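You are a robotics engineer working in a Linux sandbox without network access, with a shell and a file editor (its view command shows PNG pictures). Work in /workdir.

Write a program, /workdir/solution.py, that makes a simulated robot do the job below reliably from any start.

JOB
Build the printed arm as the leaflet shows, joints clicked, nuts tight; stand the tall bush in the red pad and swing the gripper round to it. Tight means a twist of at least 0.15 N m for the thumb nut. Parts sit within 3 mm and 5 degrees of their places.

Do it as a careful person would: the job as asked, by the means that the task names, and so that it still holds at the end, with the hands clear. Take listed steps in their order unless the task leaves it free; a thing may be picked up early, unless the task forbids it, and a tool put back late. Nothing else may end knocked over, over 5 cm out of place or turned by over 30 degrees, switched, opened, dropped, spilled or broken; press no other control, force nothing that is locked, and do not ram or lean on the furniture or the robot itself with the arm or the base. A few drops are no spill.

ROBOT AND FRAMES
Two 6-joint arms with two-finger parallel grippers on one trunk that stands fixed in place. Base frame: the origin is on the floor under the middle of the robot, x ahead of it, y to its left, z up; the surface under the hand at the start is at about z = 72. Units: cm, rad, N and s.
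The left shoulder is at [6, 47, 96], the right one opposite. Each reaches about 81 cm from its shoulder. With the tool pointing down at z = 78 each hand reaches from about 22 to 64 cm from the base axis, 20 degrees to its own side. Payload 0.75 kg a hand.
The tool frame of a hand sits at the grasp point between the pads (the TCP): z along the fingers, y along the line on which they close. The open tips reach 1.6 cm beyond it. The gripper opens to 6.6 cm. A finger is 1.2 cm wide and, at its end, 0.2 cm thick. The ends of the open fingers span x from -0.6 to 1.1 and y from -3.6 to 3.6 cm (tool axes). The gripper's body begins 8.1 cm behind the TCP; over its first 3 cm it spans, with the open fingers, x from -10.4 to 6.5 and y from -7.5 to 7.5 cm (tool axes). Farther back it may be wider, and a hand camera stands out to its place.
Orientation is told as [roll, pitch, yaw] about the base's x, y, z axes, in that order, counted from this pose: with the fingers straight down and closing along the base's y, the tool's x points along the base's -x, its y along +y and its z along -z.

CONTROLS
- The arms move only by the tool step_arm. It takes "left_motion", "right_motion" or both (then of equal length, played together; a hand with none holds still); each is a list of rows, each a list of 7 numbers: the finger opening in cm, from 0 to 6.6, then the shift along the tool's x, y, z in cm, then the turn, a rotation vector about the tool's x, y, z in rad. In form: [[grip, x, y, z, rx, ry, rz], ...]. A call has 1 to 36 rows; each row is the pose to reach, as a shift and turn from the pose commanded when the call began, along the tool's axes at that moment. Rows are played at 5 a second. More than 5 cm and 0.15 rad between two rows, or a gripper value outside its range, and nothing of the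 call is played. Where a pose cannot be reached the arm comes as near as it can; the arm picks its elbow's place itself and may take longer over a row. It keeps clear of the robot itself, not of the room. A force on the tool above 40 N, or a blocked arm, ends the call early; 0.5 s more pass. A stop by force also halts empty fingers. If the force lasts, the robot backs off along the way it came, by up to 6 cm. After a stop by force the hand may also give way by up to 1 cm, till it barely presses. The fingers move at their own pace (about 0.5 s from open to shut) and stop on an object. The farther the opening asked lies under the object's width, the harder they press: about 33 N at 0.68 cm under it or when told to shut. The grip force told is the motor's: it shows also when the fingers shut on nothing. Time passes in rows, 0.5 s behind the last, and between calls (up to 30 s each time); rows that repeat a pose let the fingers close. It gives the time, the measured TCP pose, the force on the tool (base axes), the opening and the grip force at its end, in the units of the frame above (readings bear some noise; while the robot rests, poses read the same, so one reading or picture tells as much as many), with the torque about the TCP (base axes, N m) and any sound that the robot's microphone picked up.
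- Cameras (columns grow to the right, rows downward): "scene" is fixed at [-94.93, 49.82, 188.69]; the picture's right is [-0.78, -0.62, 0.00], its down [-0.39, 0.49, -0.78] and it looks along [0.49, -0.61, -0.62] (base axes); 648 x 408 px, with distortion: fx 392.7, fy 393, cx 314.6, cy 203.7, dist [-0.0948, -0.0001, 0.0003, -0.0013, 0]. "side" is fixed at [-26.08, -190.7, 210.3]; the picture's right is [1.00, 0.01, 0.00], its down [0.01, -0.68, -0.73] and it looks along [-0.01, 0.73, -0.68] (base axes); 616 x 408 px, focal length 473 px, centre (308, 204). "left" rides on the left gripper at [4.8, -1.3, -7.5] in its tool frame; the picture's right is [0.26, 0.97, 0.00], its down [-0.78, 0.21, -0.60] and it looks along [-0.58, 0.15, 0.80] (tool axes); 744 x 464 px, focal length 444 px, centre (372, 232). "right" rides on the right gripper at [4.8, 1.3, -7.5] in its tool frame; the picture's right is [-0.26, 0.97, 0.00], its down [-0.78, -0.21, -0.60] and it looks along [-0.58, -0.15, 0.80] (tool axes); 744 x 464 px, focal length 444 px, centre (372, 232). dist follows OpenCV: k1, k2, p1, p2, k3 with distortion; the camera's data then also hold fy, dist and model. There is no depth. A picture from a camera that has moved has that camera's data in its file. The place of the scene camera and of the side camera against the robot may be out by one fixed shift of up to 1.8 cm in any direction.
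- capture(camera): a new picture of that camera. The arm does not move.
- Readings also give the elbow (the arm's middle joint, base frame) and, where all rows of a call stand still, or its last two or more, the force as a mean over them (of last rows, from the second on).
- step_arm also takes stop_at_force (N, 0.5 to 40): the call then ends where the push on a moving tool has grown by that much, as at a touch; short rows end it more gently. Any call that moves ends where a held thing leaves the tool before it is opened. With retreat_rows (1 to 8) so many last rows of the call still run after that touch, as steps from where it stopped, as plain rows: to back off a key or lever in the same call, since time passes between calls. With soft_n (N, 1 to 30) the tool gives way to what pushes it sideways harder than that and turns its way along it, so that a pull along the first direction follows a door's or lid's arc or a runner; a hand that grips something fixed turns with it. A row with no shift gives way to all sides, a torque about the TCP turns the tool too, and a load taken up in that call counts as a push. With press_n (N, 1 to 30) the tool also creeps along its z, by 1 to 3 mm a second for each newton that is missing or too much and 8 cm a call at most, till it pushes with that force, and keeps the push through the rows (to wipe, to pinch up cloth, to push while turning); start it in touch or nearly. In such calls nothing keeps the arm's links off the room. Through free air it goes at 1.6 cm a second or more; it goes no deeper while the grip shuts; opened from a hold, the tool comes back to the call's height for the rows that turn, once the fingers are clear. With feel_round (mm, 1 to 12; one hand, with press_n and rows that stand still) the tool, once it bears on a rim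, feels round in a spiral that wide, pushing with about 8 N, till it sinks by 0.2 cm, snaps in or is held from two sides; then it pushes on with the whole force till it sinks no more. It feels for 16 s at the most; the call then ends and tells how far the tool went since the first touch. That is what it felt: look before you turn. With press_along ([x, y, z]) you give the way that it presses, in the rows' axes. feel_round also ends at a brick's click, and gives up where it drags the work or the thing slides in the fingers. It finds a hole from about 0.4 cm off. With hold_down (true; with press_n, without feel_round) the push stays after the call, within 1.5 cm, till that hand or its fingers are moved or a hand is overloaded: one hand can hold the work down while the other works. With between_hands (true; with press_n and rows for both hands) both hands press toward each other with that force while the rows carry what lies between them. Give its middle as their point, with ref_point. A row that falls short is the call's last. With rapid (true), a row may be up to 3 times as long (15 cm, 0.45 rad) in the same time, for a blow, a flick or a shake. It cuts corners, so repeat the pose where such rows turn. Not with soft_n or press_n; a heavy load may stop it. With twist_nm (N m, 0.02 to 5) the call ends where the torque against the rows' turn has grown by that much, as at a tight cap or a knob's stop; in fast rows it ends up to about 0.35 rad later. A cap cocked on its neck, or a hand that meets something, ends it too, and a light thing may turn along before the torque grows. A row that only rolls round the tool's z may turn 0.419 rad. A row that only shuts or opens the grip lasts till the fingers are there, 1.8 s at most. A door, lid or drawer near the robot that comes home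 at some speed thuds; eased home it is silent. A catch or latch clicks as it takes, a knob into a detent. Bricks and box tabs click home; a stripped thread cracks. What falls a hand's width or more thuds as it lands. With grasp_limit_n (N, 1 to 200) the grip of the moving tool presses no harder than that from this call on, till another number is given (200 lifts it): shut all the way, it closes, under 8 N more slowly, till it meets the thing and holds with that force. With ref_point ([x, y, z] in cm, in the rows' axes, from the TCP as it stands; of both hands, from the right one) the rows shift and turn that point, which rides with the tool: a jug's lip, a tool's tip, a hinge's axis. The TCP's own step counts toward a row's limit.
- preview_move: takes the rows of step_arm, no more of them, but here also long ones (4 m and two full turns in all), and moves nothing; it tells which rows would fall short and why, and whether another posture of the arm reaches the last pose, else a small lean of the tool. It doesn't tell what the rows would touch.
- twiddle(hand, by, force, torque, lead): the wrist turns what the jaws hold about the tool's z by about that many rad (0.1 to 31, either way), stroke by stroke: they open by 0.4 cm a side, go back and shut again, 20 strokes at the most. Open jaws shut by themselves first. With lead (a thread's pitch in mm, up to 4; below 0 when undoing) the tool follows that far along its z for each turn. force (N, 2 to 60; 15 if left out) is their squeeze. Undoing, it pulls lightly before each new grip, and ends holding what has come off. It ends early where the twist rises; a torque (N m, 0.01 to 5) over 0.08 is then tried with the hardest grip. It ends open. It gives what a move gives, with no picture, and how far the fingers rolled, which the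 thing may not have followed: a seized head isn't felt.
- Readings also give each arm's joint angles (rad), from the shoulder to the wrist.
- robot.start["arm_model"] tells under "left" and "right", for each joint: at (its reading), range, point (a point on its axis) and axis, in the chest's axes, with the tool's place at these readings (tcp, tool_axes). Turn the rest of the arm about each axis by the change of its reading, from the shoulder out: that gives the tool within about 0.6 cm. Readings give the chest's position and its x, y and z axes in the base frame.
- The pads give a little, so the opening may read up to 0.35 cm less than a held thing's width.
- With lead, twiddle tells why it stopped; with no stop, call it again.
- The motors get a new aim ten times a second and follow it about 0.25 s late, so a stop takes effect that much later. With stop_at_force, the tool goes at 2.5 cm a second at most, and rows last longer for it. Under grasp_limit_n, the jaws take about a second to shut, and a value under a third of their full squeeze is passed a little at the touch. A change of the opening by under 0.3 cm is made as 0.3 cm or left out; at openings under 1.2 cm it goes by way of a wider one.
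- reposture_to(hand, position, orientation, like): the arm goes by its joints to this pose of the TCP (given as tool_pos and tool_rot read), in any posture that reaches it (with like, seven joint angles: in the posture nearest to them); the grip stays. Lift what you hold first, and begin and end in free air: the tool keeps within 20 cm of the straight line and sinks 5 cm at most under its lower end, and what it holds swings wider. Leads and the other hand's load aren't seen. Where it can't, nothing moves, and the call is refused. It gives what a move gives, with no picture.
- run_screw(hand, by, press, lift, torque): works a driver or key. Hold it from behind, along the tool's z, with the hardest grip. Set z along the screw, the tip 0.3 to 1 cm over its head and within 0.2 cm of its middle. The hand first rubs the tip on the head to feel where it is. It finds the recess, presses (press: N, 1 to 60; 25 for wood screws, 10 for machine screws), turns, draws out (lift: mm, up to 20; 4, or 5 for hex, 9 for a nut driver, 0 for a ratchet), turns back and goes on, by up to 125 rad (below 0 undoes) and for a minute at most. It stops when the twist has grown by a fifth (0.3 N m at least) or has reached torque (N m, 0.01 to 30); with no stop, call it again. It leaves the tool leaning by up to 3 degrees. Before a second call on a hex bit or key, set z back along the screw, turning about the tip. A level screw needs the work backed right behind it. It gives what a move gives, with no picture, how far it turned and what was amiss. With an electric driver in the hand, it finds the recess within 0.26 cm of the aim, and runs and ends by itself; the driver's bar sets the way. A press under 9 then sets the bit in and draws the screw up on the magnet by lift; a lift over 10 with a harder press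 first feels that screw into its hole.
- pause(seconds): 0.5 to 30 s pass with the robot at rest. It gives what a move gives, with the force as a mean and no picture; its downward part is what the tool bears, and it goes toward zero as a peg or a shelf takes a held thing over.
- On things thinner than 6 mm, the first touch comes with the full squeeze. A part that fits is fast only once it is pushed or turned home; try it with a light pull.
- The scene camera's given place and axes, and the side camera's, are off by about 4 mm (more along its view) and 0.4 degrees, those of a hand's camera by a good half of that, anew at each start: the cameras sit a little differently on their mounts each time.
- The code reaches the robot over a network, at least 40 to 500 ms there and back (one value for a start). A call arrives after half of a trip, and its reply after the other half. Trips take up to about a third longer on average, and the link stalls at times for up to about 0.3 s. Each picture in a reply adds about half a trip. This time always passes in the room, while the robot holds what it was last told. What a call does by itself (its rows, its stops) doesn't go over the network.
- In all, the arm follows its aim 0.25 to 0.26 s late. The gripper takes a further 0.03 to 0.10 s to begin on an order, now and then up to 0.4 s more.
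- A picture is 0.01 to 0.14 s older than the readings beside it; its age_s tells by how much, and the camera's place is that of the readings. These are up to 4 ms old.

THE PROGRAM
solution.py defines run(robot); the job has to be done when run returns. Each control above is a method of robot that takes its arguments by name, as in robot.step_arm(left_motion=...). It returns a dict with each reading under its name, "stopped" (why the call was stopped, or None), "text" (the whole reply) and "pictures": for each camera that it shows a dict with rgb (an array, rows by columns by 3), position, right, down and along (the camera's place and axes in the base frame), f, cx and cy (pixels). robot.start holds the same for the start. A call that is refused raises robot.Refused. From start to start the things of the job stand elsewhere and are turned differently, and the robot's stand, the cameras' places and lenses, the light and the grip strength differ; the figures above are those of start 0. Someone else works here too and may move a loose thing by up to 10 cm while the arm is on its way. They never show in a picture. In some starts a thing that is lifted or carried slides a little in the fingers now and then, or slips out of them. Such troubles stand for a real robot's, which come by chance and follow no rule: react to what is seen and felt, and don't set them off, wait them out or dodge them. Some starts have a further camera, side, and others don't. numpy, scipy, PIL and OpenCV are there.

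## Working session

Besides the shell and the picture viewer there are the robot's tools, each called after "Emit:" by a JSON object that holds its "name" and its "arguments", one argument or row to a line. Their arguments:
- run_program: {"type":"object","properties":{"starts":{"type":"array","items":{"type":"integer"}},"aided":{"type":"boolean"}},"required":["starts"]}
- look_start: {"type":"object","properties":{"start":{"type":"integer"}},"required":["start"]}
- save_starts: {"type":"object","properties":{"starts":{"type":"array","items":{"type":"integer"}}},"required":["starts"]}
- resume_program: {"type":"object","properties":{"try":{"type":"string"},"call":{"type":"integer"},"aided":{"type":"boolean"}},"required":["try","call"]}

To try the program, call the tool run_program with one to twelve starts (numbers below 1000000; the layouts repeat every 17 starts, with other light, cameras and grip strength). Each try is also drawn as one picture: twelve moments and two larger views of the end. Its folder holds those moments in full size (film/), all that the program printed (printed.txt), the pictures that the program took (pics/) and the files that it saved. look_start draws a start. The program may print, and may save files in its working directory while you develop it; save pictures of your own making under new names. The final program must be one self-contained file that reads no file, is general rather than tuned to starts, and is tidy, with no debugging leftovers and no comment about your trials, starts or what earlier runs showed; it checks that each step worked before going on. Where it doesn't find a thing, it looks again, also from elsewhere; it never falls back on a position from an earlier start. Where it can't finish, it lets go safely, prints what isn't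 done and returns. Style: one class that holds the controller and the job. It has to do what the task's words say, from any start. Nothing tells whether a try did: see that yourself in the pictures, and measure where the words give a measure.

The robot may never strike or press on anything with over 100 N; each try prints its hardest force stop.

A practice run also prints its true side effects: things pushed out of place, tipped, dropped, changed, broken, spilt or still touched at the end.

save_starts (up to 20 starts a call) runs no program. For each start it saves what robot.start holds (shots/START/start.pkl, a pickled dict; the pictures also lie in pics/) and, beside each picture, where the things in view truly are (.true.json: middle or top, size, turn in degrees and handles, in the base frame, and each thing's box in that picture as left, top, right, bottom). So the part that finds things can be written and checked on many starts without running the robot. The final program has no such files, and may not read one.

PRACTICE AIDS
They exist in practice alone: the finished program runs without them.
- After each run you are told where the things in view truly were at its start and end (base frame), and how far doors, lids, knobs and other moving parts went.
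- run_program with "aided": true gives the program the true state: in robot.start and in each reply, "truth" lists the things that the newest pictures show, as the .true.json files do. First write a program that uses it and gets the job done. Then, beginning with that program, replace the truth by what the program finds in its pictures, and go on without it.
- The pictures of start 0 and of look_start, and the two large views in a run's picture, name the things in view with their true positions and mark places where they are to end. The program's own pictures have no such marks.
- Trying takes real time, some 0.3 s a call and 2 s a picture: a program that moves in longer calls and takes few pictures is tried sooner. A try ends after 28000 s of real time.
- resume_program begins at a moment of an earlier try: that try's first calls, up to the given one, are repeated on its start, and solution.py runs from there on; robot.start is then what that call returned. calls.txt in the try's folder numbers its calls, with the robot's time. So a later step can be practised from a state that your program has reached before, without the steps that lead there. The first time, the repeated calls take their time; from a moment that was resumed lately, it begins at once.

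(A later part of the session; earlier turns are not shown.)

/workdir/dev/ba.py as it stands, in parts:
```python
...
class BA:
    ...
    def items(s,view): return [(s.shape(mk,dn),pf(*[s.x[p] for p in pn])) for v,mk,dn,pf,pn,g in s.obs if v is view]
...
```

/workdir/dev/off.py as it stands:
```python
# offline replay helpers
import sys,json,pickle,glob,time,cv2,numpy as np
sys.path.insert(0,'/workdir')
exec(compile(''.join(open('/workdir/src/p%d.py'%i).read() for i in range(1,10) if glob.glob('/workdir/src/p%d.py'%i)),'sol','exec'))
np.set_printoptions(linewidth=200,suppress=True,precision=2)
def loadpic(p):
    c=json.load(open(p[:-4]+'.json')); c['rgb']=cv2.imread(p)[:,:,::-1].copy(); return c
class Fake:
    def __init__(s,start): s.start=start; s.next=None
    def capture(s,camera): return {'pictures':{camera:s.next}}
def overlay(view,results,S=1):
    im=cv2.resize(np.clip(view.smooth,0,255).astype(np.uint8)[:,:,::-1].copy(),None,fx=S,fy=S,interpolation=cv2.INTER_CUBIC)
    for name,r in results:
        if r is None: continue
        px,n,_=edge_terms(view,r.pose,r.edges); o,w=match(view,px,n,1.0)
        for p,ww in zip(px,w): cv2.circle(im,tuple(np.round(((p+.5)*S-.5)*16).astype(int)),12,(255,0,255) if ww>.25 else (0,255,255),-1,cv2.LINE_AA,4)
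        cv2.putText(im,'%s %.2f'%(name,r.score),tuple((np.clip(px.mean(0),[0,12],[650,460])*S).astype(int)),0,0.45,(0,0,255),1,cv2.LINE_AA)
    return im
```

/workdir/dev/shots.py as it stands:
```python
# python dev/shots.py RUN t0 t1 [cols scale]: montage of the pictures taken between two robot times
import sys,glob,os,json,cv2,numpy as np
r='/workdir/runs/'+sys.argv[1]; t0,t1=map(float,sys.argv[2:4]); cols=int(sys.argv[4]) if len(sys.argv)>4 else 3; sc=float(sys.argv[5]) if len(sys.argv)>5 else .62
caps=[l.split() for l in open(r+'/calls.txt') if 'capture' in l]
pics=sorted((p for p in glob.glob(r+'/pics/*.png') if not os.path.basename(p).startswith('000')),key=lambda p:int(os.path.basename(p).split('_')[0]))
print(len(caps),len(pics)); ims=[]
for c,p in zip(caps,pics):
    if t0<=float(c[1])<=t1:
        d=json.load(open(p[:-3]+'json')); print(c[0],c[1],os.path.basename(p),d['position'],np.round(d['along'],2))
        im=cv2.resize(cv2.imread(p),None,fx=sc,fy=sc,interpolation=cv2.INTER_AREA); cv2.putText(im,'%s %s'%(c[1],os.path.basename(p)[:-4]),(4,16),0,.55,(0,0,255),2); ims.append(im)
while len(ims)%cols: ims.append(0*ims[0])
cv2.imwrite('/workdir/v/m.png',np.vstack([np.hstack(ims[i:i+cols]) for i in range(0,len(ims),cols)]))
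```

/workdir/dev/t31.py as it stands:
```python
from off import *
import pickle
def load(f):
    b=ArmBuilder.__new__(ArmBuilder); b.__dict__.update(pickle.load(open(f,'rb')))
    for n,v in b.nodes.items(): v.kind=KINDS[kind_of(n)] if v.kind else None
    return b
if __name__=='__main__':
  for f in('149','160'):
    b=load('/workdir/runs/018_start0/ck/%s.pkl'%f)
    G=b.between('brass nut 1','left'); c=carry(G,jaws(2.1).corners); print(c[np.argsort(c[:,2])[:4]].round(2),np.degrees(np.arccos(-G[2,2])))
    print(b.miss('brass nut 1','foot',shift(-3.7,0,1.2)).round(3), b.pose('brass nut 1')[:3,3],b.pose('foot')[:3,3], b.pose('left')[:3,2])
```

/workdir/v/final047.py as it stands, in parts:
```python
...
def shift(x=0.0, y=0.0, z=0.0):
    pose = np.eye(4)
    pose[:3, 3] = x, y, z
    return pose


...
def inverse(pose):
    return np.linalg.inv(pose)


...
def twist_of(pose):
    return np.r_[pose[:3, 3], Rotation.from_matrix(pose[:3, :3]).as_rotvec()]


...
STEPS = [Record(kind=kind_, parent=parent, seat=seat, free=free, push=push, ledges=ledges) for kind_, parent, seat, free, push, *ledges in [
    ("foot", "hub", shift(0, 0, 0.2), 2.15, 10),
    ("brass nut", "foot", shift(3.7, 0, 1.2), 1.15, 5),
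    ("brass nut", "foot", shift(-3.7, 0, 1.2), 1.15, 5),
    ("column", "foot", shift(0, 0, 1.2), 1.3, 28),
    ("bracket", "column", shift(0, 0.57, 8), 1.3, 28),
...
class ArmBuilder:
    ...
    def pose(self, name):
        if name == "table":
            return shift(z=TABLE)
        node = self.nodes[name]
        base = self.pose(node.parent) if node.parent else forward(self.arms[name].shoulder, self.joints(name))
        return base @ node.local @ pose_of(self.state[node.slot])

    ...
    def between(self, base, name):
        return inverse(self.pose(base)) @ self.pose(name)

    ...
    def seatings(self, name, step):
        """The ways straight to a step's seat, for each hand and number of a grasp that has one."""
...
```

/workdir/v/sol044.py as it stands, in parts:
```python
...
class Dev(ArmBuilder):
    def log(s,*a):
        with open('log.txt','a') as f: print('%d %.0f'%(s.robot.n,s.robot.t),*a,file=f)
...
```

Emit:
{"name": "run_program", "arguments": {
  "starts": [129,130,131,132,133,134,135,136,137,138,139,140]
}}

```text
start 129: the program ran to its end; ended at 2504 s after 1659 calls; force stops 0; side effects: none; picture: runs/047_start129/film.png
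truly, at the start (base frame, cm): arm foot middle [46.4, 24.4, 73.2], turned -88.0 degrees; gear motor middle [44.1, 9.7, 73.9], turned -60.0 degrees; motor clamp middle [32.5, -2.6, 72.5], turned -114.0 degrees; tall bush middle [31.4, -21.0, 73.8], turned -92.0 degrees; arm column middle [62.7, 15.2, 76.6], turned -80.0 degrees; shoulder bracket middle [55.9, 22.9, 75.6], turned -104.0 degrees; upper arm middle [58.2, -22.0, 73.6], turned -84.0 degrees; forearm middle [48.2, -25.6, 73.2], turned -3.0 degrees; elbow cap middle [28.9, -13.3, 72.7], turned -115.0 degrees; gripper body middle [40.3, -18.5, 73.2], turned -126.0 degrees; gripper finger middle [34.4, -26.9, 72.6], turned -104.0 degrees; gripper finger middle [31.1, -32.9, 72.6], turned -98.0 degrees; thumb nut middle [29.7, 14.6, 72.7], turned -169.0 degrees; thumb nut middle [39.8, 21.0, 72.7], turned -165.0 degrees; thumb nut middle [34.1, 27.9, 72.7], turned -177.0 degrees; thumb nut middle [33.4, 7.3, 72.7], turned -157.0 degrees
truly, at the end (base frame, cm): arm foot middle [52.4, 0.5, 85.4], turned -121.0 degrees; gear motor middle [53.5, -0.1, 97.0], turned -120.0 degrees; motor clamp middle [53.4, -0.1, 99.3], turned -121.0 degrees; tall bush middle [40.7, -6.6, 74.2], turned 119.0 degrees; arm column middle [52.4, 0.5, 90.0], turned -121.0 degrees; shoulder bracket middle [53.0, 0.2, 97.0], turned -121.0 degrees; upper arm middle [46.8, -1.3, 96.3], turned -120.0 degrees; forearm middle [43.0, -6.3, 89.0], turned -120.0 degrees; elbow cap middle [43.0, -5.0, 94.9], turned -120.0 degrees; gripper body middle [41.3, -6.9, 81.8], turned -120.0 degrees; gripper finger middle [39.7, -8.4, 78.0], turned -120.0 degrees; gripper finger middle [41.7, -4.8, 77.9], turned -120.0 degrees; thumb nut middle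 [54.4, 3.6, 86.1], turned -145.0 degrees; thumb nut middle [50.6, -2.7, 86.1], turned 169.0 degrees; thumb nut middle [54.6, 2.1, 100.6], turned 167.0 degrees; thumb nut middle [52.0, -2.2, 100.5], turned -24.0 degrees
The arm is built, and its gripper is at the bush.

start 130: the program ran to its end; ended at 3269 s after 2009 calls; force stops 0; side effects: none; picture: runs/047_start130/film.png
truly, at the start (base frame, cm): arm foot middle [51.1, 24.7, 73.2], turned -90.0 degrees; gear motor middle [39.7, 10.9, 73.9], turned -79.0 degrees; motor clamp middle [41.2, -1.1, 72.5], turned -89.0 degrees; tall bush middle [46.3, -15.9, 73.8], turned -118.0 degrees; arm column middle [58.5, 20.4, 76.6], turned -107.0 degrees; shoulder bracket middle [74.5, 20.5, 75.6], turned -86.0 degrees; upper arm middle [61.5, -27.9, 73.6], turned -79.0 degrees; forearm middle [53.8, -25.6, 73.2], turned -12.0 degrees; elbow cap middle [37.7, -17.0, 72.7], turned -106.0 degrees; gripper body middle [37.2, -9.8, 73.2], turned -68.0 degrees; gripper finger middle [37.4, -27.8, 72.6], turned -98.0 degrees; gripper finger middle [43.0, -34.3, 72.6], turned -114.0 degrees; thumb nut middle [44.1, 29.3, 72.7], turned -159.0 degrees; thumb nut middle [52.2, 9.9, 72.7], turned 159.0 degrees; thumb nut middle [38.8, 30.2, 72.7], turned 179.0 degrees; thumb nut middle [42.9, 23.6, 72.7], turned -180.0 degrees
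truly, at the end (base frame, cm): arm foot middle [57.5, 0.5, 85.4], turned -121.0 degrees; gear motor middle [58.6, -0.1, 97.0], turned -120.0 degrees; motor clamp middle [58.4, -0.1, 99.3], turned -120.0 degrees; tall bush middle [45.8, -6.6, 74.2], turned -67.0 degrees; arm column middle [57.5, 0.5, 90.0], turned -121.0 degrees; shoulder bracket middle [58.0, 0.2, 97.0], turned -120.0 degrees; upper arm middle [51.8, -1.3, 96.3], turned -120.0 degrees; forearm middle [48.1, -6.3, 89.0], turned -120.0 degrees; elbow cap middle [48.0, -5.0, 95.0], turned 60.0 degrees; gripper body middle [46.3, -6.9, 81.9], turned -120.0 degrees; gripper finger middle [46.8, -4.8, 78.0], turned -120.0 degrees; gripper finger middle [44.7, -8.4, 78.0], turned -120.0 degrees; thumb nut middle [55.6, -2.7, 86.1], turned 173.0 degrees; thumb nut middle [59.4, 3.7, 86.1], turned 56.0 degrees; thumb nut middle [59.6, 2.1, 100.6], turned -146.0 degrees; thumb nut middle [57.1, -2.2, 100.5], turned -21.0 degrees
truly, parts that move: waist hub turns from 0 (shut) to -75 (open) degrees: -0 at the start, -45.6 to -0 on the way, -45.6 at the end
Setback: the upper arm slipped out of the right hand
Setback: the upper arm has been moved
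The arm is built, and its gripper is at the bush.

start 131: the program ran to its end; ended at 3367 s after 2099 calls; force stops 0; side effects: none; picture: runs/047_start131/film.png
truly, at the start (base frame, cm): arm foot middle [45.9, 12.0, 73.2], turned -96.0 degrees; gear motor middle [43.7, 1.2, 73.9], turned -72.0 degrees; motor clamp middle [30.0, -4.6, 72.5], turned -85.0 degrees; tall bush middle [28.1, -15.2, 73.8], turned -85.0 degrees; arm column middle [66.2, 12.1, 76.6], turned -91.0 degrees; shoulder bracket middle [59.0, 25.7, 75.6], turned -88.0 degrees; upper arm middle [55.2, -26.8, 73.6], turned -89.0 degrees; forearm middle [49.1, -24.5, 73.2], turned -8.0 degrees; elbow cap middle [41.6, -10.1, 72.7], turned -117.0 degrees; gripper body middle [39.4, -18.0, 73.2], turned -93.0 degrees; gripper finger middle [40.1, -27.8, 72.6], turned -78.0 degrees; gripper finger middle [33.5, -34.1, 72.6], turned -65.0 degrees; thumb nut middle [33.2, 13.5, 72.7], turned -148.0 degrees; thumb nut middle [40.5, 20.3, 72.7], turned -161.0 degrees; thumb nut middle [38.2, 8.4, 72.7], turned -165.0 degrees; waist hub middle [52.5, 0.5, 83.7], turned to -0.0 degrees (shut 0.0, open -75.0)
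truly, at the end (base frame, cm): arm foot middle [52.5, 0.5, 85.4], turned -120.0 degrees; gear motor middle [53.6, -0.1, 97.0], turned -120.0 degrees; motor clamp middle [53.4, -0.1, 99.3], turned -120.0 degrees; tall bush middle [40.7, -6.7, 74.2], turned 108.0 degrees; arm column middle [52.5, 0.5, 90.0], turned -120.0 degrees; shoulder bracket middle [53.0, 0.2, 97.0], turned -120.0 degrees; upper arm middle [46.8, -1.4, 96.3], turned -120.0 degrees; forearm middle [43.1, -6.3, 89.0], turned -120.0 degrees; elbow cap middle [43.0, -5.0, 95.0], turned -118.0 degrees; gripper body middle [41.4, -6.9, 81.9], turned -120.0 degrees; gripper finger middle [41.9, -4.8, 78.0], turned -120.0 degrees; gripper finger middle [39.8, -8.4, 78.0], turned -120.0 degrees; thumb nut middle [50.6, -2.7, 86.1], turned -149.0 degrees; thumb nut middle [54.4, 3.7, 86.1], turned 177.0 degrees; thumb nut middle [52.1, -2.2, 100.5], turned -28.0 degrees; thumb nut middle [54.6, 2.1, 100.6], turned -172.0 degrees
truly, parts that move: waist hub turns from 0 (shut) to -75 (open) degrees: -0 at the start, -45.3 to -0 on the way, -45.3 at the end
Setback: the finger slipped out of the right hand
Setback: the finger doesn't go on
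The arm is built, and its gripper is at the bush.

start 132: the program ran to its end; ended at 2612 s after 1774 calls; force stops 0; side effects: none; picture: runs/047_start132/film.png
truly, at the start (base frame, cm): arm foot middle [50.5, 19.3, 73.2], turned -94.0 degrees; gear motor middle [37.4, 9.0, 73.9], turned -85.0 degrees; motor clamp middle [28.6, -0.4, 72.5], turned -74.0 degrees; tall bush middle [29.5, -15.3, 73.8], turned -72.0 degrees; arm column middle [56.9, 16.0, 76.6], turned -109.0 degrees; shoulder bracket middle [65.1, 24.2, 75.6], turned -72.0 degrees; upper arm middle [56.2, -19.9, 73.6], turned -89.0 degrees; forearm middle [49.0, -25.2, 73.2], turned -1.0 degrees; elbow cap middle [45.5, -11.1, 72.7], turned -76.0 degrees; gripper body middle [40.2, -19.5, 73.2], turned -55.0 degrees; gripper finger middle [40.9, -27.4, 72.6], turned -98.0 degrees; gripper finger middle [31.9, -30.7, 72.6], turned -107.0 degrees; thumb nut middle [45.1, 24.5, 72.7], turned -178.0 degrees; thumb nut middle [41.9, 19.5, 72.7], turned -150.0 degrees; thumb nut middle [33.6, 27.3, 72.7], turned 160.0 degrees; waist hub middle [52.5, 0.5, 83.7], turned to -0.0 degrees (shut 0.0, open -75.0)
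truly, at the end (base frame, cm): arm foot middle [52.5, 0.5, 85.4], turned -121.0 degrees; gear motor middle [53.5, -0.1, 97.0], turned -120.0 degrees; motor clamp middle [53.3, -0.1, 99.3], turned 58.0 degrees; tall bush middle [40.8, -6.5, 74.2], turned 139.0 degrees; arm column middle [52.5, 0.5, 90.0], turned -121.0 degrees; shoulder bracket middle [53.0, 0.2, 97.0], turned -121.0 degrees; upper arm middle [46.8, -1.3, 96.3], turned -120.0 degrees; forearm middle [43.0, -6.2, 89.0], turned -120.0 degrees; elbow cap middle [43.0, -4.9, 95.0], turned 60.0 degrees; gripper body middle [41.3, -6.8, 81.9], turned -120.0 degrees; gripper finger middle [41.8, -4.7, 78.0], turned -120.0 degrees; gripper finger middle [39.7, -8.3, 78.0], turned -120.0 degrees; thumb nut middle [54.4, 3.7, 86.1], turned 159.0 degrees; thumb nut middle [50.6, -2.7, 86.1], turned 46.0 degrees; thumb nut middle [54.6, 2.1, 100.6], turned -170.0 degrees; thumb nut middle [52.0, -2.2, 100.5], turned 63.0 degrees
truly, parts that move: waist hub turns from 0 (shut) to -75 (open) degrees: -0 at the start, -46.3 to -0 on the way, -46.3 at the end
The arm is built, and its gripper is at the bush.

start 133: the program ran to its end; ended at 1281 s after 878 calls; force stops 0; side effects: none; picture: runs/047_start133/film.png
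truly, at the start (base frame, cm): arm foot middle [49.3, 20.7, 73.2], turned -77.0 degrees; gear motor middle [35.9, 7.8, 73.9], turned -104.0 degrees; motor clamp middle [47.3, 0.3, 72.5], turned -93.0 degrees; tall bush middle [34.2, -24.9, 73.8], turned -85.0 degrees; arm column middle [56.3, 10.6, 76.6], turned -111.0 degrees; shoulder bracket middle [67.6, 9.7, 75.6], turned -56.0 degrees; upper arm middle [55.6, -26.9, 73.6], turned -91.0 degrees; forearm middle [48.6, -34.0, 73.2], turned -6.0 degrees; elbow cap middle [31.6, -20.9, 72.7], turned -92.0 degrees; gripper body middle [48.8, -15.6, 73.2], turned -86.0 degrees; gripper finger middle [39.2, -31.0, 72.6], turned -118.0 degrees; gripper finger middle [46.9, -23.7, 72.6], turned -89.0 degrees; thumb nut middle [40.0, 22.2, 72.7], turned 156.0 degrees; thumb nut middle [45.8, 8.8, 72.7], turned 165.0 degrees; thumb nut middle [34.6, 24.4, 72.7], turned -147.0 degrees; thumb nut middle [32.8, 14.9, 72.7], turned 163.0 degrees
truly, at the end (base frame, cm): arm foot middle [52.5, -4.5, 85.4], turned -75.0 degrees; gear motor middle [53.6, -4.2, 97.0], turned -75.0 degrees; motor clamp middle [46.7, 6.2, 72.5], turned -97.0 degrees; tall bush middle [34.2, -24.9, 73.8], turned -85.0 degrees; arm column middle [52.5, -4.5, 90.0], turned -75.0 degrees; shoulder bracket middle [53.0, -4.4, 97.0], turned -75.0 degrees; upper arm middle [55.6, -26.9, 73.6], turned -91.0 degrees; forearm middle [48.6, -34.0, 73.2], turned -6.0 degrees; elbow cap middle [31.6, -20.9, 72.7], turned -92.0 degrees; gripper body middle [48.8, -15.6, 73.2], turned -86.0 degrees; gripper finger middle [39.2, -31.0, 72.6], turned -118.0 degrees; gripper finger middle [46.9, -23.7, 72.6], turned -89.0 degrees; thumb nut middle [53.5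, -8.1, 86.1], turned 163.0 degrees; thumb nut middle [51.5, -0.9, 86.1], turned 153.0 degrees; waist hub middle [52.5, -4.5, 83.7], turned to 0.0 degrees (shut 0.0, open -75.0); arm leaflet middle [74.0, -31.1, 85.3], turned -93.0 degrees
truly, parts that move: waist hub turns from 0 (shut) to -75 (open) degrees: -0 at the start, -3.9 to -0 on the way, 0 at the end
Setback: no way to the seat of the clamp
Setback: no way to the seat of the clamp
Setback: no way to the seat of the clamp
Setback: no way to the seat of the clamp
Setback: no way to the seat of the clamp
Setback: no way to the seat of the clamp
Stopped: too many setbacks. Not done: clamp, black nut, black nut, upper arm, forearm, cap, body, finger, finger, bush, the swing to the bush.

start 134: the program ran to its end; ended at 2618 s after 1624 calls; force stops 0; side effects: none; picture: runs/047_start134/film.png
truly, at the start (base frame, cm): arm foot middle [50.4, 15.3, 73.2], turned -79.0 degrees; gear motor middle [39.6, 10.9, 73.9], turned -80.0 degrees; motor clamp middle [35.4, -6.5, 72.5], turned -99.0 degrees; tall bush middle [32.5, -28.0, 73.8], turned -72.0 degrees; arm column middle [62.0, 7.9, 76.6], turned -60.0 degrees; shoulder bracket middle [63.1, 19.0, 75.6], turned -56.0 degrees; upper arm middle [56.3, -16.6, 73.6], turned -83.0 degrees; forearm middle [50.1, -17.3, 73.2], turned -1.0 degrees; gripper body middle [42.1, -14.6, 73.2], turned -68.0 degrees; gripper finger middle [40.3, -25.6, 72.6], turned -123.0 degrees; gripper finger middle [39.1, -36.0, 72.6], turned -54.0 degrees; thumb nut middle [46.1, 26.2, 72.7], turned -156.0 degrees; thumb nut middle [34.6, 29.6, 72.7], turned 159.0 degrees; waist hub middle [52.5, 0.5, 83.7], turned to -0.0 degrees (shut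 0.0, open -75.0)
truly, at the end (base frame, cm): arm foot middle [52.5, 0.5, 85.4], turned -121.0 degrees; gear motor middle [53.5, -0.1, 97.0], turned -120.0 degrees; motor clamp middle [53.3, -0.1, 99.3], turned -121.0 degrees; tall bush middle [40.7, -6.5, 74.2], turned 160.0 degrees; arm column middle [52.4, 0.5, 90.0], turned -121.0 degrees; shoulder bracket middle [53.0, 0.2, 97.0], turned -121.0 degrees; upper arm middle [46.7, -1.3, 96.3], turned -120.0 degrees; forearm middle [43.0, -6.2, 89.1], turned -120.0 degrees; gripper body middle [41.2, -6.8, 81.9], turned -120.0 degrees; gripper finger middle [39.6, -8.4, 78.0], turned -120.0 degrees; gripper finger middle [41.7, -4.7, 78.0], turned -120.0 degrees; thumb nut middle [54.4, 3.7, 86.1], turned -178.0 degrees; thumb nut middle [50.6, -2.7, 86.1], turned 29.0 degrees; waist hub middle [52.5, 0.5, 83.7], turned to -46.1 degrees (shut 0.0, open -75.0)
truly, parts that move: waist hub turns from 0 (shut) to -75 (open) degrees: -0 at the start, -46.1 to -0 on the way, -46.1 at the end
The arm is built, and its gripper is at the bush.

start 135: the program ran to its end; ended at 3666 s after 2041 calls; force stops 0; side effects: none; picture: runs/047_start135/film.png
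truly, at the start (base frame, cm): arm foot middle [55.7, 15.3, 73.2], turned -64.0 degrees; gear motor middle [38.2, 9.1, 73.9], turned -92.0 degrees; motor clamp middle [43.5, -5.0, 72.5], turned -65.0 degrees; tall bush middle [38.6, -24.8, 73.8], turned -91.0 degrees; arm column middle [67.2, -2.2, 76.6], turned -127.0 degrees; shoulder bracket middle [69.8, 11.2, 75.6], turned -93.0 degrees; upper arm middle [57.9, -30.5, 73.6], turned -83.0 degrees; forearm middle [48.9, -30.2, 73.2], turned -11.0 degrees; elbow cap middle [41.1, -19.6, 72.7], turned -65.0 degrees; gripper body middle [54.2, -15.9, 73.2], turned -82.0 degrees; gripper finger middle [37.5, -32.5, 72.6], turned -91.0 degrees; gripper finger middle [33.6, -36.6, 72.6], turned -98.0 degrees; thumb nut middle [38.1, 22.4, 72.7], turned -167.0 degrees; thumb nut middle [45.8, 15.7, 72.7], turned 159.0 degrees; thumb nut middle [43.5, 23.3, 72.7], turned -145.0 degrees; thumb nut middle [39.7, 17.7, 72.7], turned -165.0 degrees
truly, at the end (base frame, cm): arm foot middle [52.4, -4.5, 85.4], turned -121.0 degrees; gear motor middle [53.5, -5.1, 97.0], turned -120.0 degrees; motor clamp middle [53.3, -5.1, 99.3], turned -121.0 degrees; tall bush middle [40.7, -11.7, 74.2], turned -61.0 degrees; arm column middle [52.4, -4.5, 90.0], turned -121.0 degrees; shoulder bracket middle [53.0, -4.9, 97.0], turned -121.0 degrees; upper arm middle [46.7, -6.4, 96.4], turned -120.0 degrees; forearm middle [43.0, -11.3, 89.2], turned -120.0 degrees; gripper body middle [41.3, -12.0, 82.1], turned -120.0 degrees; gripper finger middle [41.7, -9.9, 78.1], turned -120.0 degrees; gripper finger middle [39.6, -13.5, 78.2], turned -120.0 degrees; thumb nut middle [54.4, -1.4, 86.1], turned 165.0 degrees; thumb nut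 middle [50.6, -7.7, 86.1], turned 110.0 degrees; thumb nut middle [52.0, -7.2, 100.5], turned -25.0 degrees; waist hub middle [52.5, -4.5, 83.7], turned to -46.3 degrees (shut 0.0, open -75.0)
truly, parts that move: waist hub turns from 0 (shut) to -75 (open) degrees: -0 at the start, -46.3 to -0 on the way, -46.3 at the end
The arm is built, and its gripper is at the bush.

start 136: the program ran to its end; ended at 3265 s after 2072 calls; force stops 3, the hardest at 41 N; side effects: none; picture: runs/047_start136/film.png
truly, at the start (base frame, cm): arm foot middle [55.4, 15.8, 73.2], turned -66.0 degrees; gear motor middle [43.8, 7.6, 73.9], turned -120.0 degrees; motor clamp middle [31.3, -3.5, 72.5], turned -93.0 degrees; tall bush middle [29.1, -19.5, 73.8], turned -100.0 degrees; arm column middle [63.6, 7.4, 76.6], turned -106.0 degrees; shoulder bracket middle [67.9, 16.5, 75.6], turned -92.0 degrees; upper arm middle [55.1, -27.5, 73.6], turned -90.0 degrees; forearm middle [48.8, -25.6, 73.2], turned -12.0 degrees; gripper body middle [38.9, -21.4, 73.2], turned -101.0 degrees; gripper finger middle [37.1, -28.5, 72.6], turned -93.0 degrees; gripper finger middle [37.1, -32.9, 72.6], turned -78.0 degrees; thumb nut middle [40.7, 29.3, 72.7], turned 143.0 degrees; thumb nut middle [35.4, 8.6, 72.7], turned -177.0 degrees; thumb nut middle [41.4, 22.0, 72.7], turned -163.0 degrees; thumb nut middle [35.8, 20.8, 72.7], turned -177.0 degrees; waist hub middle [52.5, 0.5, 83.7], turned to -0.0 degrees (shut 0.0, open -75.0)
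truly, at the end (base frame, cm): arm foot middle [52.5, 0.5, 85.4], turned -120.0 degrees; gear motor middle [53.6, -0.1, 97.0], turned -120.0 degrees; motor clamp middle [53.3, -0.1, 99.3], turned -121.0 degrees; tall bush middle [40.8, -6.5, 74.2], turned 112.0 degrees; arm column middle [52.5, 0.5, 90.0], turned -120.0 degrees; shoulder bracket middle [53.0, 0.2, 97.0], turned -121.0 degrees; upper arm middle [46.8, -1.4, 96.3], turned -120.0 degrees; forearm middle [43.1, -6.3, 89.0], turned -120.0 degrees; elbow cap middle [43.0, -5.0, 95.0], turned -120.0 degrees; gripper body middle [41.3, -6.9, 81.9], turned -120.0 degrees; gripper finger middle [39.7, -8.4, 78.0], turned -120.0 degrees; gripper finger middle [41.8, -4.8, 78.0], turned -120.0 degrees; thumb nut middle [50.6, -2.7, 86.1], turned -17.0 degrees; thumb nut middle [54.4, 3.7, 86.1], turned 41.0 degrees; waist hub middle [52.5, 0.5, 83.7], turned to -45.4 degrees (shut 0.0, open -75.0)
truly, parts that move: waist hub turns from 0 (shut) to -75 (open) degrees: -0 at the start, -45.4 to -0 on the way, -45.4 at the end
Setback: the upper arm slipped out of the right hand
Setback: the finger slipped out of the right hand
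Setback: the finger doesn't go on
The arm is built, and its gripper is at the bush.

start 137: the program ran to its end; ended at 2958 s after 1984 calls; force stops 0; side effects: none; picture: runs/047_start137/film.png
truly, at the start (base frame, cm): arm foot middle [50.5, 16.0, 73.2], turned -96.0 degrees; gear motor middle [43.7, 5.4, 73.9], turned -103.0 degrees; motor clamp middle [32.8, -5.6, 72.5], turned -63.0 degrees; tall bush middle [28.0, -22.1, 73.8], turned -71.0 degrees; arm column middle [66.6, 9.5, 76.6], turned -87.0 degrees; shoulder bracket middle [65.9, 18.1, 75.6], turned -114.0 degrees; upper arm middle [55.7, -18.0, 73.6], turned -86.0 degrees; forearm middle [49.5, -19.9, 73.2], turned 0.0 degrees; elbow cap middle [39.5, -23.3, 72.7], turned -119.0 degrees; gripper body middle [41.7, -15.7, 73.2], turned -105.0 degrees; gripper finger middle [49.4, -33.1, 72.6], turned -71.0 degrees; gripper finger middle [35.6, -30.0, 72.6], turned -129.0 degrees; thumb nut middle [28.4, 16.1, 72.7], turned -152.0 degrees; thumb nut middle [39.6, 14.9, 72.7], turned 166.0 degrees; thumb nut middle [34.4, 13.7, 72.7], turned 173.0 degrees; thumb nut middle [40.4, 23.7, 72.7], turned 173.0 degrees
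truly, at the end (base frame, cm): arm foot middle [52.5, 0.5, 85.4], turned -121.0 degrees; gear motor middle [53.6, -0.1, 97.0], turned -120.0 degrees; motor clamp middle [53.4, -0.1, 99.3], turned -120.0 degrees; tall bush middle [40.7, -6.6, 74.2], turned 161.0 degrees; arm column middle [52.5, 0.5, 90.0], turned -121.0 degrees; shoulder bracket middle [53.0, 0.2, 97.0], turned -120.0 degrees; upper arm middle [46.8, -1.4, 96.4], turned -120.0 degrees; forearm middle [43.0, -6.4, 89.2], turned -120.0 degrees; elbow cap middle [43.0, -5.1, 95.1], turned 61.0 degrees; gripper body middle [41.2, -7.2, 82.1], turned -120.0 degrees; gripper finger middle [41.7, -5.1, 78.1], turned -120.0 degrees; gripper finger middle [39.6, -8.7, 78.2], turned -120.0 degrees; thumb nut middle [54.4, 3.7, 86.1], turned -137.0 degrees; thumb nut middle [54.6, 2.1, 100.6], turned 171.0 degrees; thumb nut middle [52.1, -2.2, 100.5], turned -55.0 degrees; waist hub middle [52.5, 0.5, 83.7], turned to -46.2 degrees (shut 0.0, open -75.0)
truly, parts that move: waist hub turns from 0 (shut) to -75 (open) degrees: -46.2 at the start, -46.2 to -46.2 on the way, -46.2 at the end
The arm is built, and its gripper is at the bush.

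start 138: the program ran to its end; ended at 3406 s after 1733 calls; force stops 0; side effects: none; picture: runs/047_start138/film.png
truly, at the start (base frame, cm): arm foot middle [48.3, 16.7, 73.2], turned -61.0 degrees; gear motor middle [42.0, 2.5, 73.9], turned -100.0 degrees; motor clamp middle [35.9, -9.2, 72.5], turned -90.0 degrees; tall bush middle [29.0, -13.2, 73.8], turned -112.0 degrees; arm column middle [58.7, 9.8, 76.6], turned -120.0 degrees; shoulder bracket middle [60.2, 24.4, 75.6], turned -77.0 degrees; upper arm middle [59.2, -20.4, 73.6], turned -90.0 degrees; forearm middle [50.5, -19.6, 73.2], turned 7.0 degrees; elbow cap middle [29.9, -7.3, 72.7], turned -71.0 degrees; gripper body middle [41.7, -17.4, 73.2], turned -73.0 degrees; gripper finger middle [32.9, -27.8, 72.6], turned -81.0 degrees; gripper finger middle [45.2, -33.6, 72.6], turned -54.0 degrees; thumb nut middle [46.4, 26.1, 72.7], turned 175.0 degrees; thumb nut middle [29.8, 11.5, 72.7], turned -159.0 degrees; thumb nut middle [40.1, 23.5, 72.7], turned -150.0 degrees; thumb nut middle [37.7, 13.8, 72.7], turned 148.0 degrees
truly, at the end (base frame, cm): arm foot middle [52.5, 0.5, 85.4], turned -121.0 degrees; gear motor middle [53.6, -0.1, 97.0], turned -120.0 degrees; motor clamp middle [53.3, -0.2, 99.3], turned -121.0 degrees; tall bush middle [40.7, -6.6, 74.2], turned 102.0 degrees; arm column middle [52.5, 0.5, 90.0], turned -121.0 degrees; shoulder bracket middle [53.0, 0.1, 97.0], turned -121.0 degrees; upper arm middle [46.7, -1.3, 96.4], turned -120.0 degrees; forearm middle [43.0, -6.3, 89.2], turned -120.0 degrees; elbow cap middle [42.9, -4.9, 95.1], turned 59.0 degrees; gripper body middle [41.2, -7.0, 82.0], turned -120.0 degrees; gripper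 finger middle [39.5, -8.5, 78.2], turned -120.0 degrees; gripper finger middle [41.7, -4.9, 78.1], turned -120.0 degrees; thumb nut middle [50.6, -2.7, 86.1], turned -27.0 degrees; thumb nut middle [54.4, 3.6, 86.1], turned -141.0 degrees; thumb nut middle [52.0, -2.2, 100.5], turned -1.0 degrees; thumb nut middle [54.6, 2.1, 100.6], turned 125.0 degrees
Setback: the column slipped out of the left hand
The arm is built, and its gripper is at the bush.

start 139: the program ran to its end; ended at 3485 s after 2194 calls; force stops 0; side effects: none; picture: runs/047_start139/film.png
truly, at the start (base frame, cm): arm foot middle [37.1, 6.3, 73.2], turned -62.0 degrees; gear motor middle [43.7, -3.6, 73.9], turned -93.0 degrees; motor clamp middle [38.5, -15.2, 72.5], turned -70.0 degrees; tall bush middle [37.4, -23.7, 73.8], turned -84.0 degrees; arm column middle [56.9, 9.8, 76.6], turned -118.0 degrees; shoulder bracket middle [56.5, 21.8, 75.6], turned -91.0 degrees; upper arm middle [57.2, -33.9, 73.6], turned -80.0 degrees; forearm middle [49.0, -31.8, 73.2], turned -8.0 degrees; gripper body middle [51.6, -15.1, 73.2], turned -113.0 degrees; gripper finger middle [38.8, -32.1, 72.6], turned -100.0 degrees; gripper finger middle [30.1, -38.5, 72.6], turned -82.0 degrees; thumb nut middle [50.0, 10.8, 72.7], turned -174.0 degrees; thumb nut middle [39.7, 22.9, 72.7], turned -174.0 degrees; thumb nut middle [46.3, 6.2, 72.7], turned 141.0 degrees; waist hub middle [52.5, -4.5, 83.7], turned to -0.0 degrees (shut 0.0, open -75.0); arm leaflet middle [75.3, -19.9, 85.3], turned -84.0 degrees
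truly, at the end (base frame, cm): arm foot middle [52.5, -4.5, 85.4], turned -122.0 degrees; gear motor middle [53.6, -5.2, 97.0], turned -120.0 degrees; motor clamp middle [53.3, -5.2, 99.3], turned -121.0 degrees; tall bush middle [40.7, -11.5, 74.2], turned -30.0 degrees; arm column middle [52.5, -4.5, 90.0], turned -122.0 degrees; shoulder bracket middle [53.0, -4.9, 97.0], turned -121.0 degrees; upper arm middle [46.8, -6.3, 96.4], turned -120.0 degrees; forearm middle [43.0, -11.3, 89.1], turned -120.0 degrees; gripper body middle [41.2, -11.9, 82.0], turned -120.0 degrees; gripper finger middle [39.6, -13.4, 78.1], turned -120.0 degrees; gripper finger middle [41.7, -9.8, 78.1], turned -120.0 degrees; thumb nut middle [50.5, -7.6, 86.1], turned -170.0 degrees; thumb nut middle [54.5, -1.4, 86.1], turned 69.0 degrees; waist hub middle [52.5, -4.5, 83.7], turned to -47.1 degrees (shut 0.0, open -75.0)
truly, parts that move: waist hub turns from 0 (shut) to -75 (open) degrees: -0 at the start, -47.1 to -0 on the way, -47.1 at the end
The arm is built, and its gripper is at the bush.

start 140: the program ran to its end; ended at 3028 s after 1700 calls; force stops 0; side effects: none; picture: runs/047_start140/film.png
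truly, at the start (base frame, cm): arm foot middle [49.8, 23.8, 73.2], turned -66.0 degrees; gear motor middle [41.7, 7.8, 73.9], turned -66.0 degrees; motor clamp middle [31.6, -9.0, 72.5], turned -117.0 degrees; tall bush middle [30.0, -21.6, 73.8], turned -93.0 degrees; arm column middle [56.1, 12.3, 76.6], turned -121.0 degrees; shoulder bracket middle [62.4, 20.7, 75.6], turned -78.0 degrees; upper arm middle [57.4, -21.4, 73.6], turned -76.0 degrees; forearm middle [48.8, -25.6, 73.2], turned -12.0 degrees; elbow cap middle [46.2, -13.3, 72.7], turned -93.0 degrees; gripper body middle [39.2, -21.9, 73.2], turned -93.0 degrees; gripper finger middle [38.1, -28.3, 72.6], turned -78.0 degrees; gripper finger middle [33.2, -34.5, 72.6], turned -110.0 degrees; thumb nut middle [33.3, 15.6, 72.7], turned 174.0 degrees; thumb nut middle [31.0, 28.4, 72.7], turned 168.0 degrees; thumb nut middle [37.6, 23.6, 72.7], turned -158.0 degrees; waist hub middle [52.5, 0.5, 83.7], turned to -0.0 degrees (shut 0.0, open -75.0)
truly, at the end (base frame, cm): arm foot middle [52.5, 0.5, 85.4], turned -120.0 degrees; gear motor middle [53.6, -0.1, 97.0], turned -119.0 degrees; motor clamp middle [53.3, -0.1, 99.3], turned -120.0 degrees; tall bush middle [40.8, -6.7, 74.2], turned 159.0 degrees; arm column middle [52.5, 0.5, 90.0], turned -120.0 degrees; shoulder bracket middle [53.0, 0.2, 97.0], turned -120.0 degrees; upper arm middle [46.8, -1.4, 96.4], turned -119.0 degrees; forearm middle [43.1, -6.4, 89.1], turned -119.0 degrees; gripper body middle [41.4, -7.0, 82.0], turned -119.0 degrees; gripper finger middle [41.9, -4.9, 78.1], turned -119.0 degrees; gripper finger middle [39.8, -8.5, 78.1], turned -119.0 degrees; thumb nut middle [50.7, -2.7, 86.1], turned 174.0 degrees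; thumb nut middle [54.3, 3.7, 86.1], turned 153.0 degrees; thumb nut middle [54.6, 2.1, 100.6], turned -161.0 degrees; thumb nut middle [52.1, -2.2, 100.5], turned 0.0 degrees; waist hub middle [52.5, 0.5, 83.7], turned to -44.9 degrees (shut 0.0, open -75.0)
truly, parts that move: waist hub turns from 0 (shut) to -75 (open) degrees: -0 at the start, -44.9 to -0 on the way, -44.9 at the end
The arm is built, and its gripper is at the bush.
```

View /workdir/runs/047_start137/film.png

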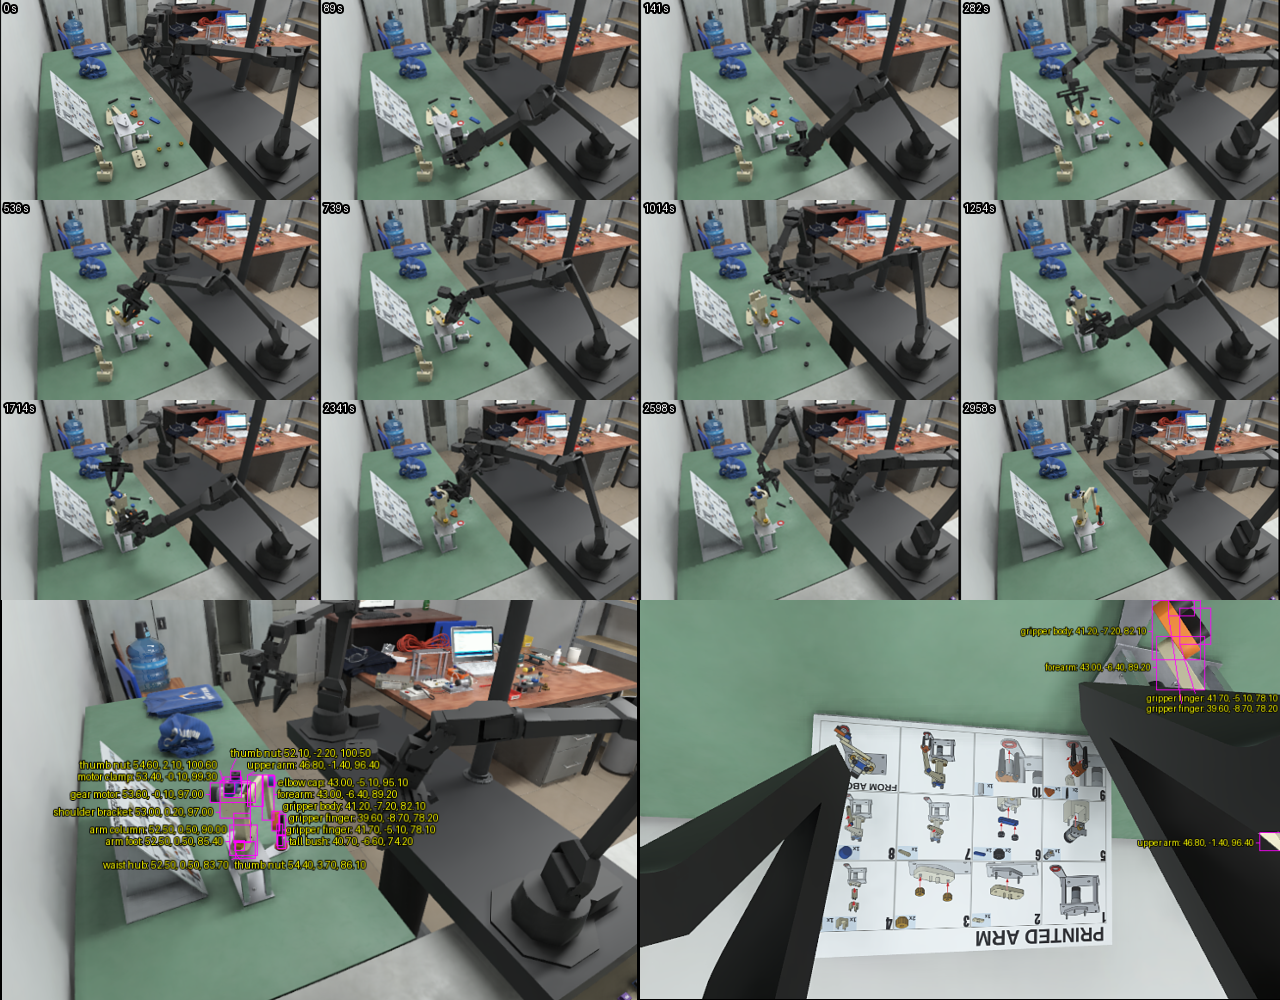

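View /workdir/runs/047_start133/film.png

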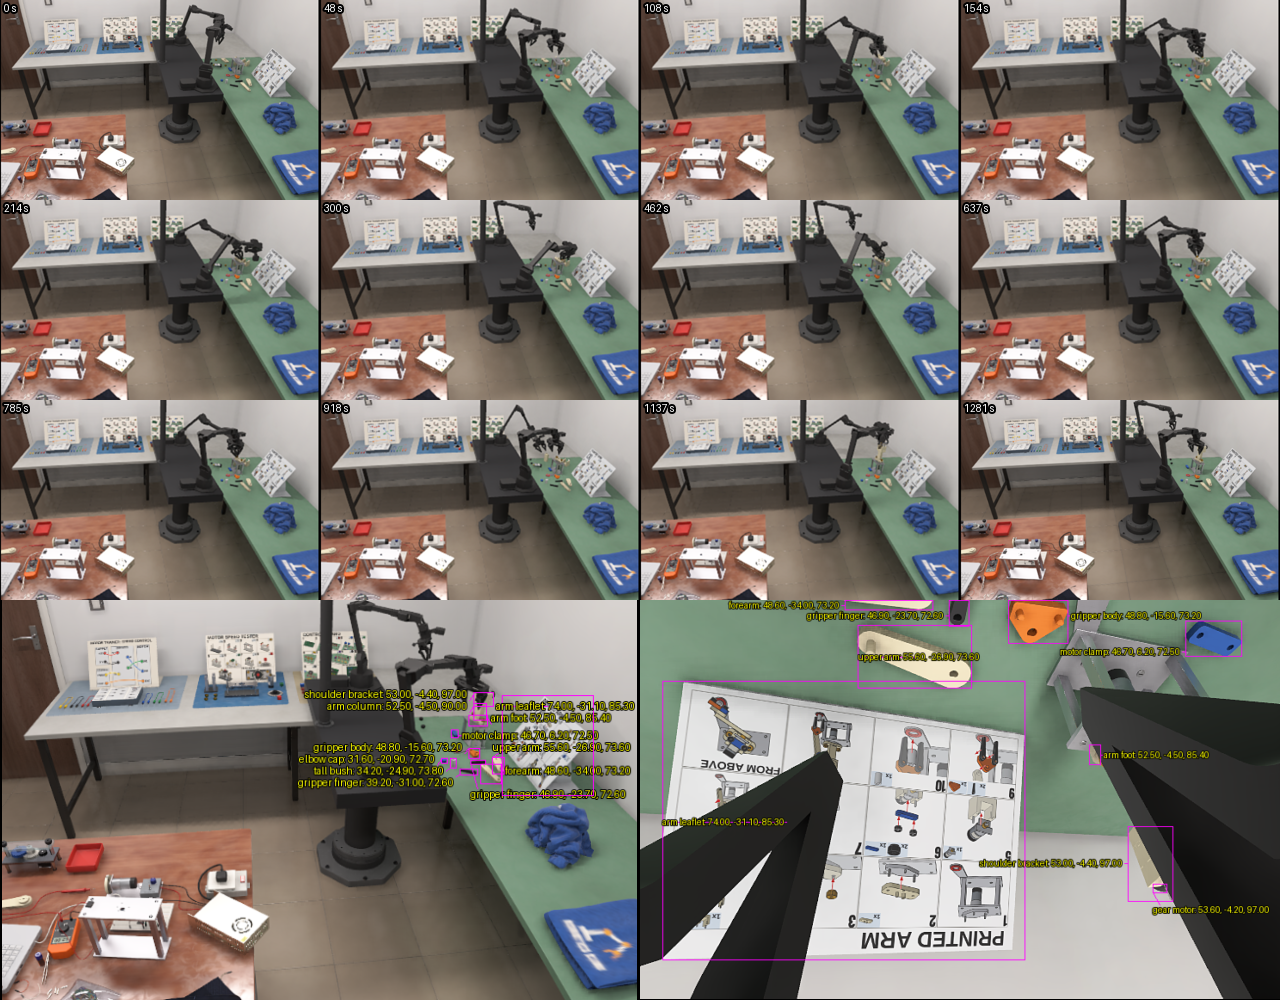

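```bash
cd /workdir
ls runs/047_start133 | head; tail -5 runs/047_start133/calls.txt | cut -c1-200; grep -n -i "stop" runs/047_start136/calls.txt | head; head -3 runs/047_start136/calls.txt | cut -c1-200
```

```text
calls.txt
film
film.png
pics
printed.txt
solution.py
874 1272.1 s capture
875 1274.5 s step_arm
876 1277.5 s step_arm
877 1277.6 s capture
878 1280.9 s step_arm
1 2.3 s step_arm
2 3.9 s step_arm
3 4.0 s capture
```

```bash
cd /workdir; cat > dev/t69.py <<'E'
from t31 import *
import glob,os,re
def fix(b):
    for k,v in dict(sounds=set(),failures=Counter(),unfound=['leaflet'],taken=[]).items(): b.__dict__.setdefault(k,v)
    return b
def cks(pre,tag):
    for d in sorted(glob.glob('/workdir/runs/%s*'%pre)):
        if not os.path.exists(d+'/log.txt'): continue
        L=[l for l in open(d+'/log.txt') if 'CHECKPOINT '+tag in l]
        if L: yield d[-3:],fix(load(d+'/ck/%s.pkl'%L[-1].split()[0]))
if __name__=='__main__':
  for pre in sys.argv[1:]:
    for k,b in cks(pre,'released motor'):
        if b.nodes['motor'].parent!='bracket': continue
        step=STEPS[6]; out=[]
        m=twist_of(inverse(STEPS[5].seat)@b.between('bracket','motor'))
        for dz in (0,0.1,0.2,0.3,0.5):
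            l=b.nodes['motor'].local; b.nodes['motor'].local=shift(z=dz)@l
            w=b.seatings('clamp',step); b.nodes['motor'].local=l
            out.append('%d/%d'%tuple(sum(h==H for h,n in w) for H in('left','right')))
        print(k,b.pose('hub')[:3,3].round(1),(m*[10,10,10,57,57,57]).round(1),' '.join(out))
E
cd dev; python t69.py 044 038
```

```text
105 [51.6 -4.5 84. ] [-1.1 -0.   0.2 -2.3  0.5  0.1] 16/8 14/6 0/0 0/0 0/0
107 [52.8  0.5 84. ] [-0.9  0.3 -0.  -3.  -0.   0.4] 22/0 20/0 4/0 0/0 0/0
108 [52.3  0.4 84. ] [-0.6  0.1  0.6 -2.4  0.8  0.2] 20/0 14/0 0/0 0/0 0/0
109 [57.3  0.2 84. ] [-0.9 -0.3  1.3 -3.3  0.7  0. ] 8/0 0/0 0/0 0/0 0/0
110 [52.7  0.6 84. ] [-1.3 -0.  -0.1 -2.4  0.6 -0.2] 22/0 20/0 10/0 0/0 0/0
111 [57.7  0.6 84. ] [-1.  -0.2  1.  -2.9  0.4 -0.1] 12/0 4/0 0/0 0/0 0/0
112 [52.7  0.7 84. ] [-0.9 -0.1  0.9 -2.8  0.3  0.4] 20/0 10/0 0/0 0/0 0/0
113 [57.7  0.2 84. ] [-0.7 -0.3  1.3 -3.  -0.6 -0.1] 10/0 0/0 0/0 0/0 0/0
114 [52.3  0.1 84. ] [-0.8 -0.1  0.8 -2.9  0.2  0.2] 20/0 10/0 0/0 0/0 0/0
115 [52.3  1.  84. ] [-0.5 -0.1  1.5 -2.2 -0.1 -0. ] 18/0 0/0 0/0 0/0 0/0
116 [52.4 -4.6 84. ] [-1.  -0.1  0.8 -3.1  0.4 -0.1] 12/6 10/4 0/0 0/0 0/0
t12 [52.2  0.1 84. ] [-0.8 -0.2  0.9 -2.9  0.4  0.3] 20/0 6/0 0/0 0/0 0/0
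t13 [52.2  0.9 84. ] [-0.8 -0.2  0.8 -2.8  0.1  0.4] 20/0 14/0 0/0 0/0 0/0
t14 [52.4 -4.7 84. ] [-0.5 -0.1  1.  -3.1  0.  -0. ] 12/4 4/0 0/0 0/0 0/0
t15 [52.3  0.8 84. ] [-0.7  0.5 -0.6 -1.4  0.8 -0.1] 22/0 20/0 18/0 0/0 0/0
t17 [53.1  0.6 84. ] [-0.6  0.2  0.4 -2.2 -0.   0.4] 20/0 18/0 0/0 0/0 0/0
t18 [52.9  0.8 84. ] [-0.9 -0.   0.6 -2.5  0.4  0.2] 20/0 18/0 0/0 0/0 0/0
t19 [52.   0.6 84. ] [-1.  -0.2  0.7 -3.   0.2  0.3] 20/0 14/0 0/0 0/0 0/0
t21 [53.2  0.6 84. ] [-1.1 -0.3  0.9 -2.8  0.7  0. ] 18/0 10/0 0/0 0/0 0/0
t24 [57.2  0.3 84. ] [-0.9 -0.3  0.9 -2.9  1.   0. ] 8/0 8/0 0/0 0/0 0/0
t26 [57.7  0.7 84. ] [-0.2  0.7 -0.3 -1.3  1.   0. ] 12/0 10/0 6/0 0/0 0/0
```

```bash
cd /workdir; python dev/shots.py 047_start133 1215 1281 4 0.5; grep -c . runs/047_start133/calls.txt
```

```text
166 166
860 1256.2 918_right.png [27.32, -4.43, 103.78] [ 0.67  0.05 -0.74]
862 1258.5 920_right.png [23.19, -4.12, 106.36] [ 0.48 -0.16 -0.86]
864 1260.4 922_right.png [21.4, -1.4, 107.7] [ 0.35 -0.15 -0.92]
866 1263.0 924_right.png [23.17, -22.23, 106.89] [ 0.48 -0.14 -0.87]
868 1265.0 927_right.png [21.58, -32.16, 107.63] [ 0.41 -0.15 -0.9 ]
870 1267.3 929_right.png [34.84, -24.27, 105.26] [ 0.56 -0.15 -0.82]
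872 1269.5 931_right.png [35.12, -12.26, 104.59] [ 0.6  -0.15 -0.78]
874 1272.1 933_right.png [43.05, -21.27, 102.81] [ 0.65  0.26 -0.71]
877 1277.6 936_left.png [26.86, 4.17, 103.21] [ 0.71 -0.05 -0.7 ]
878
```

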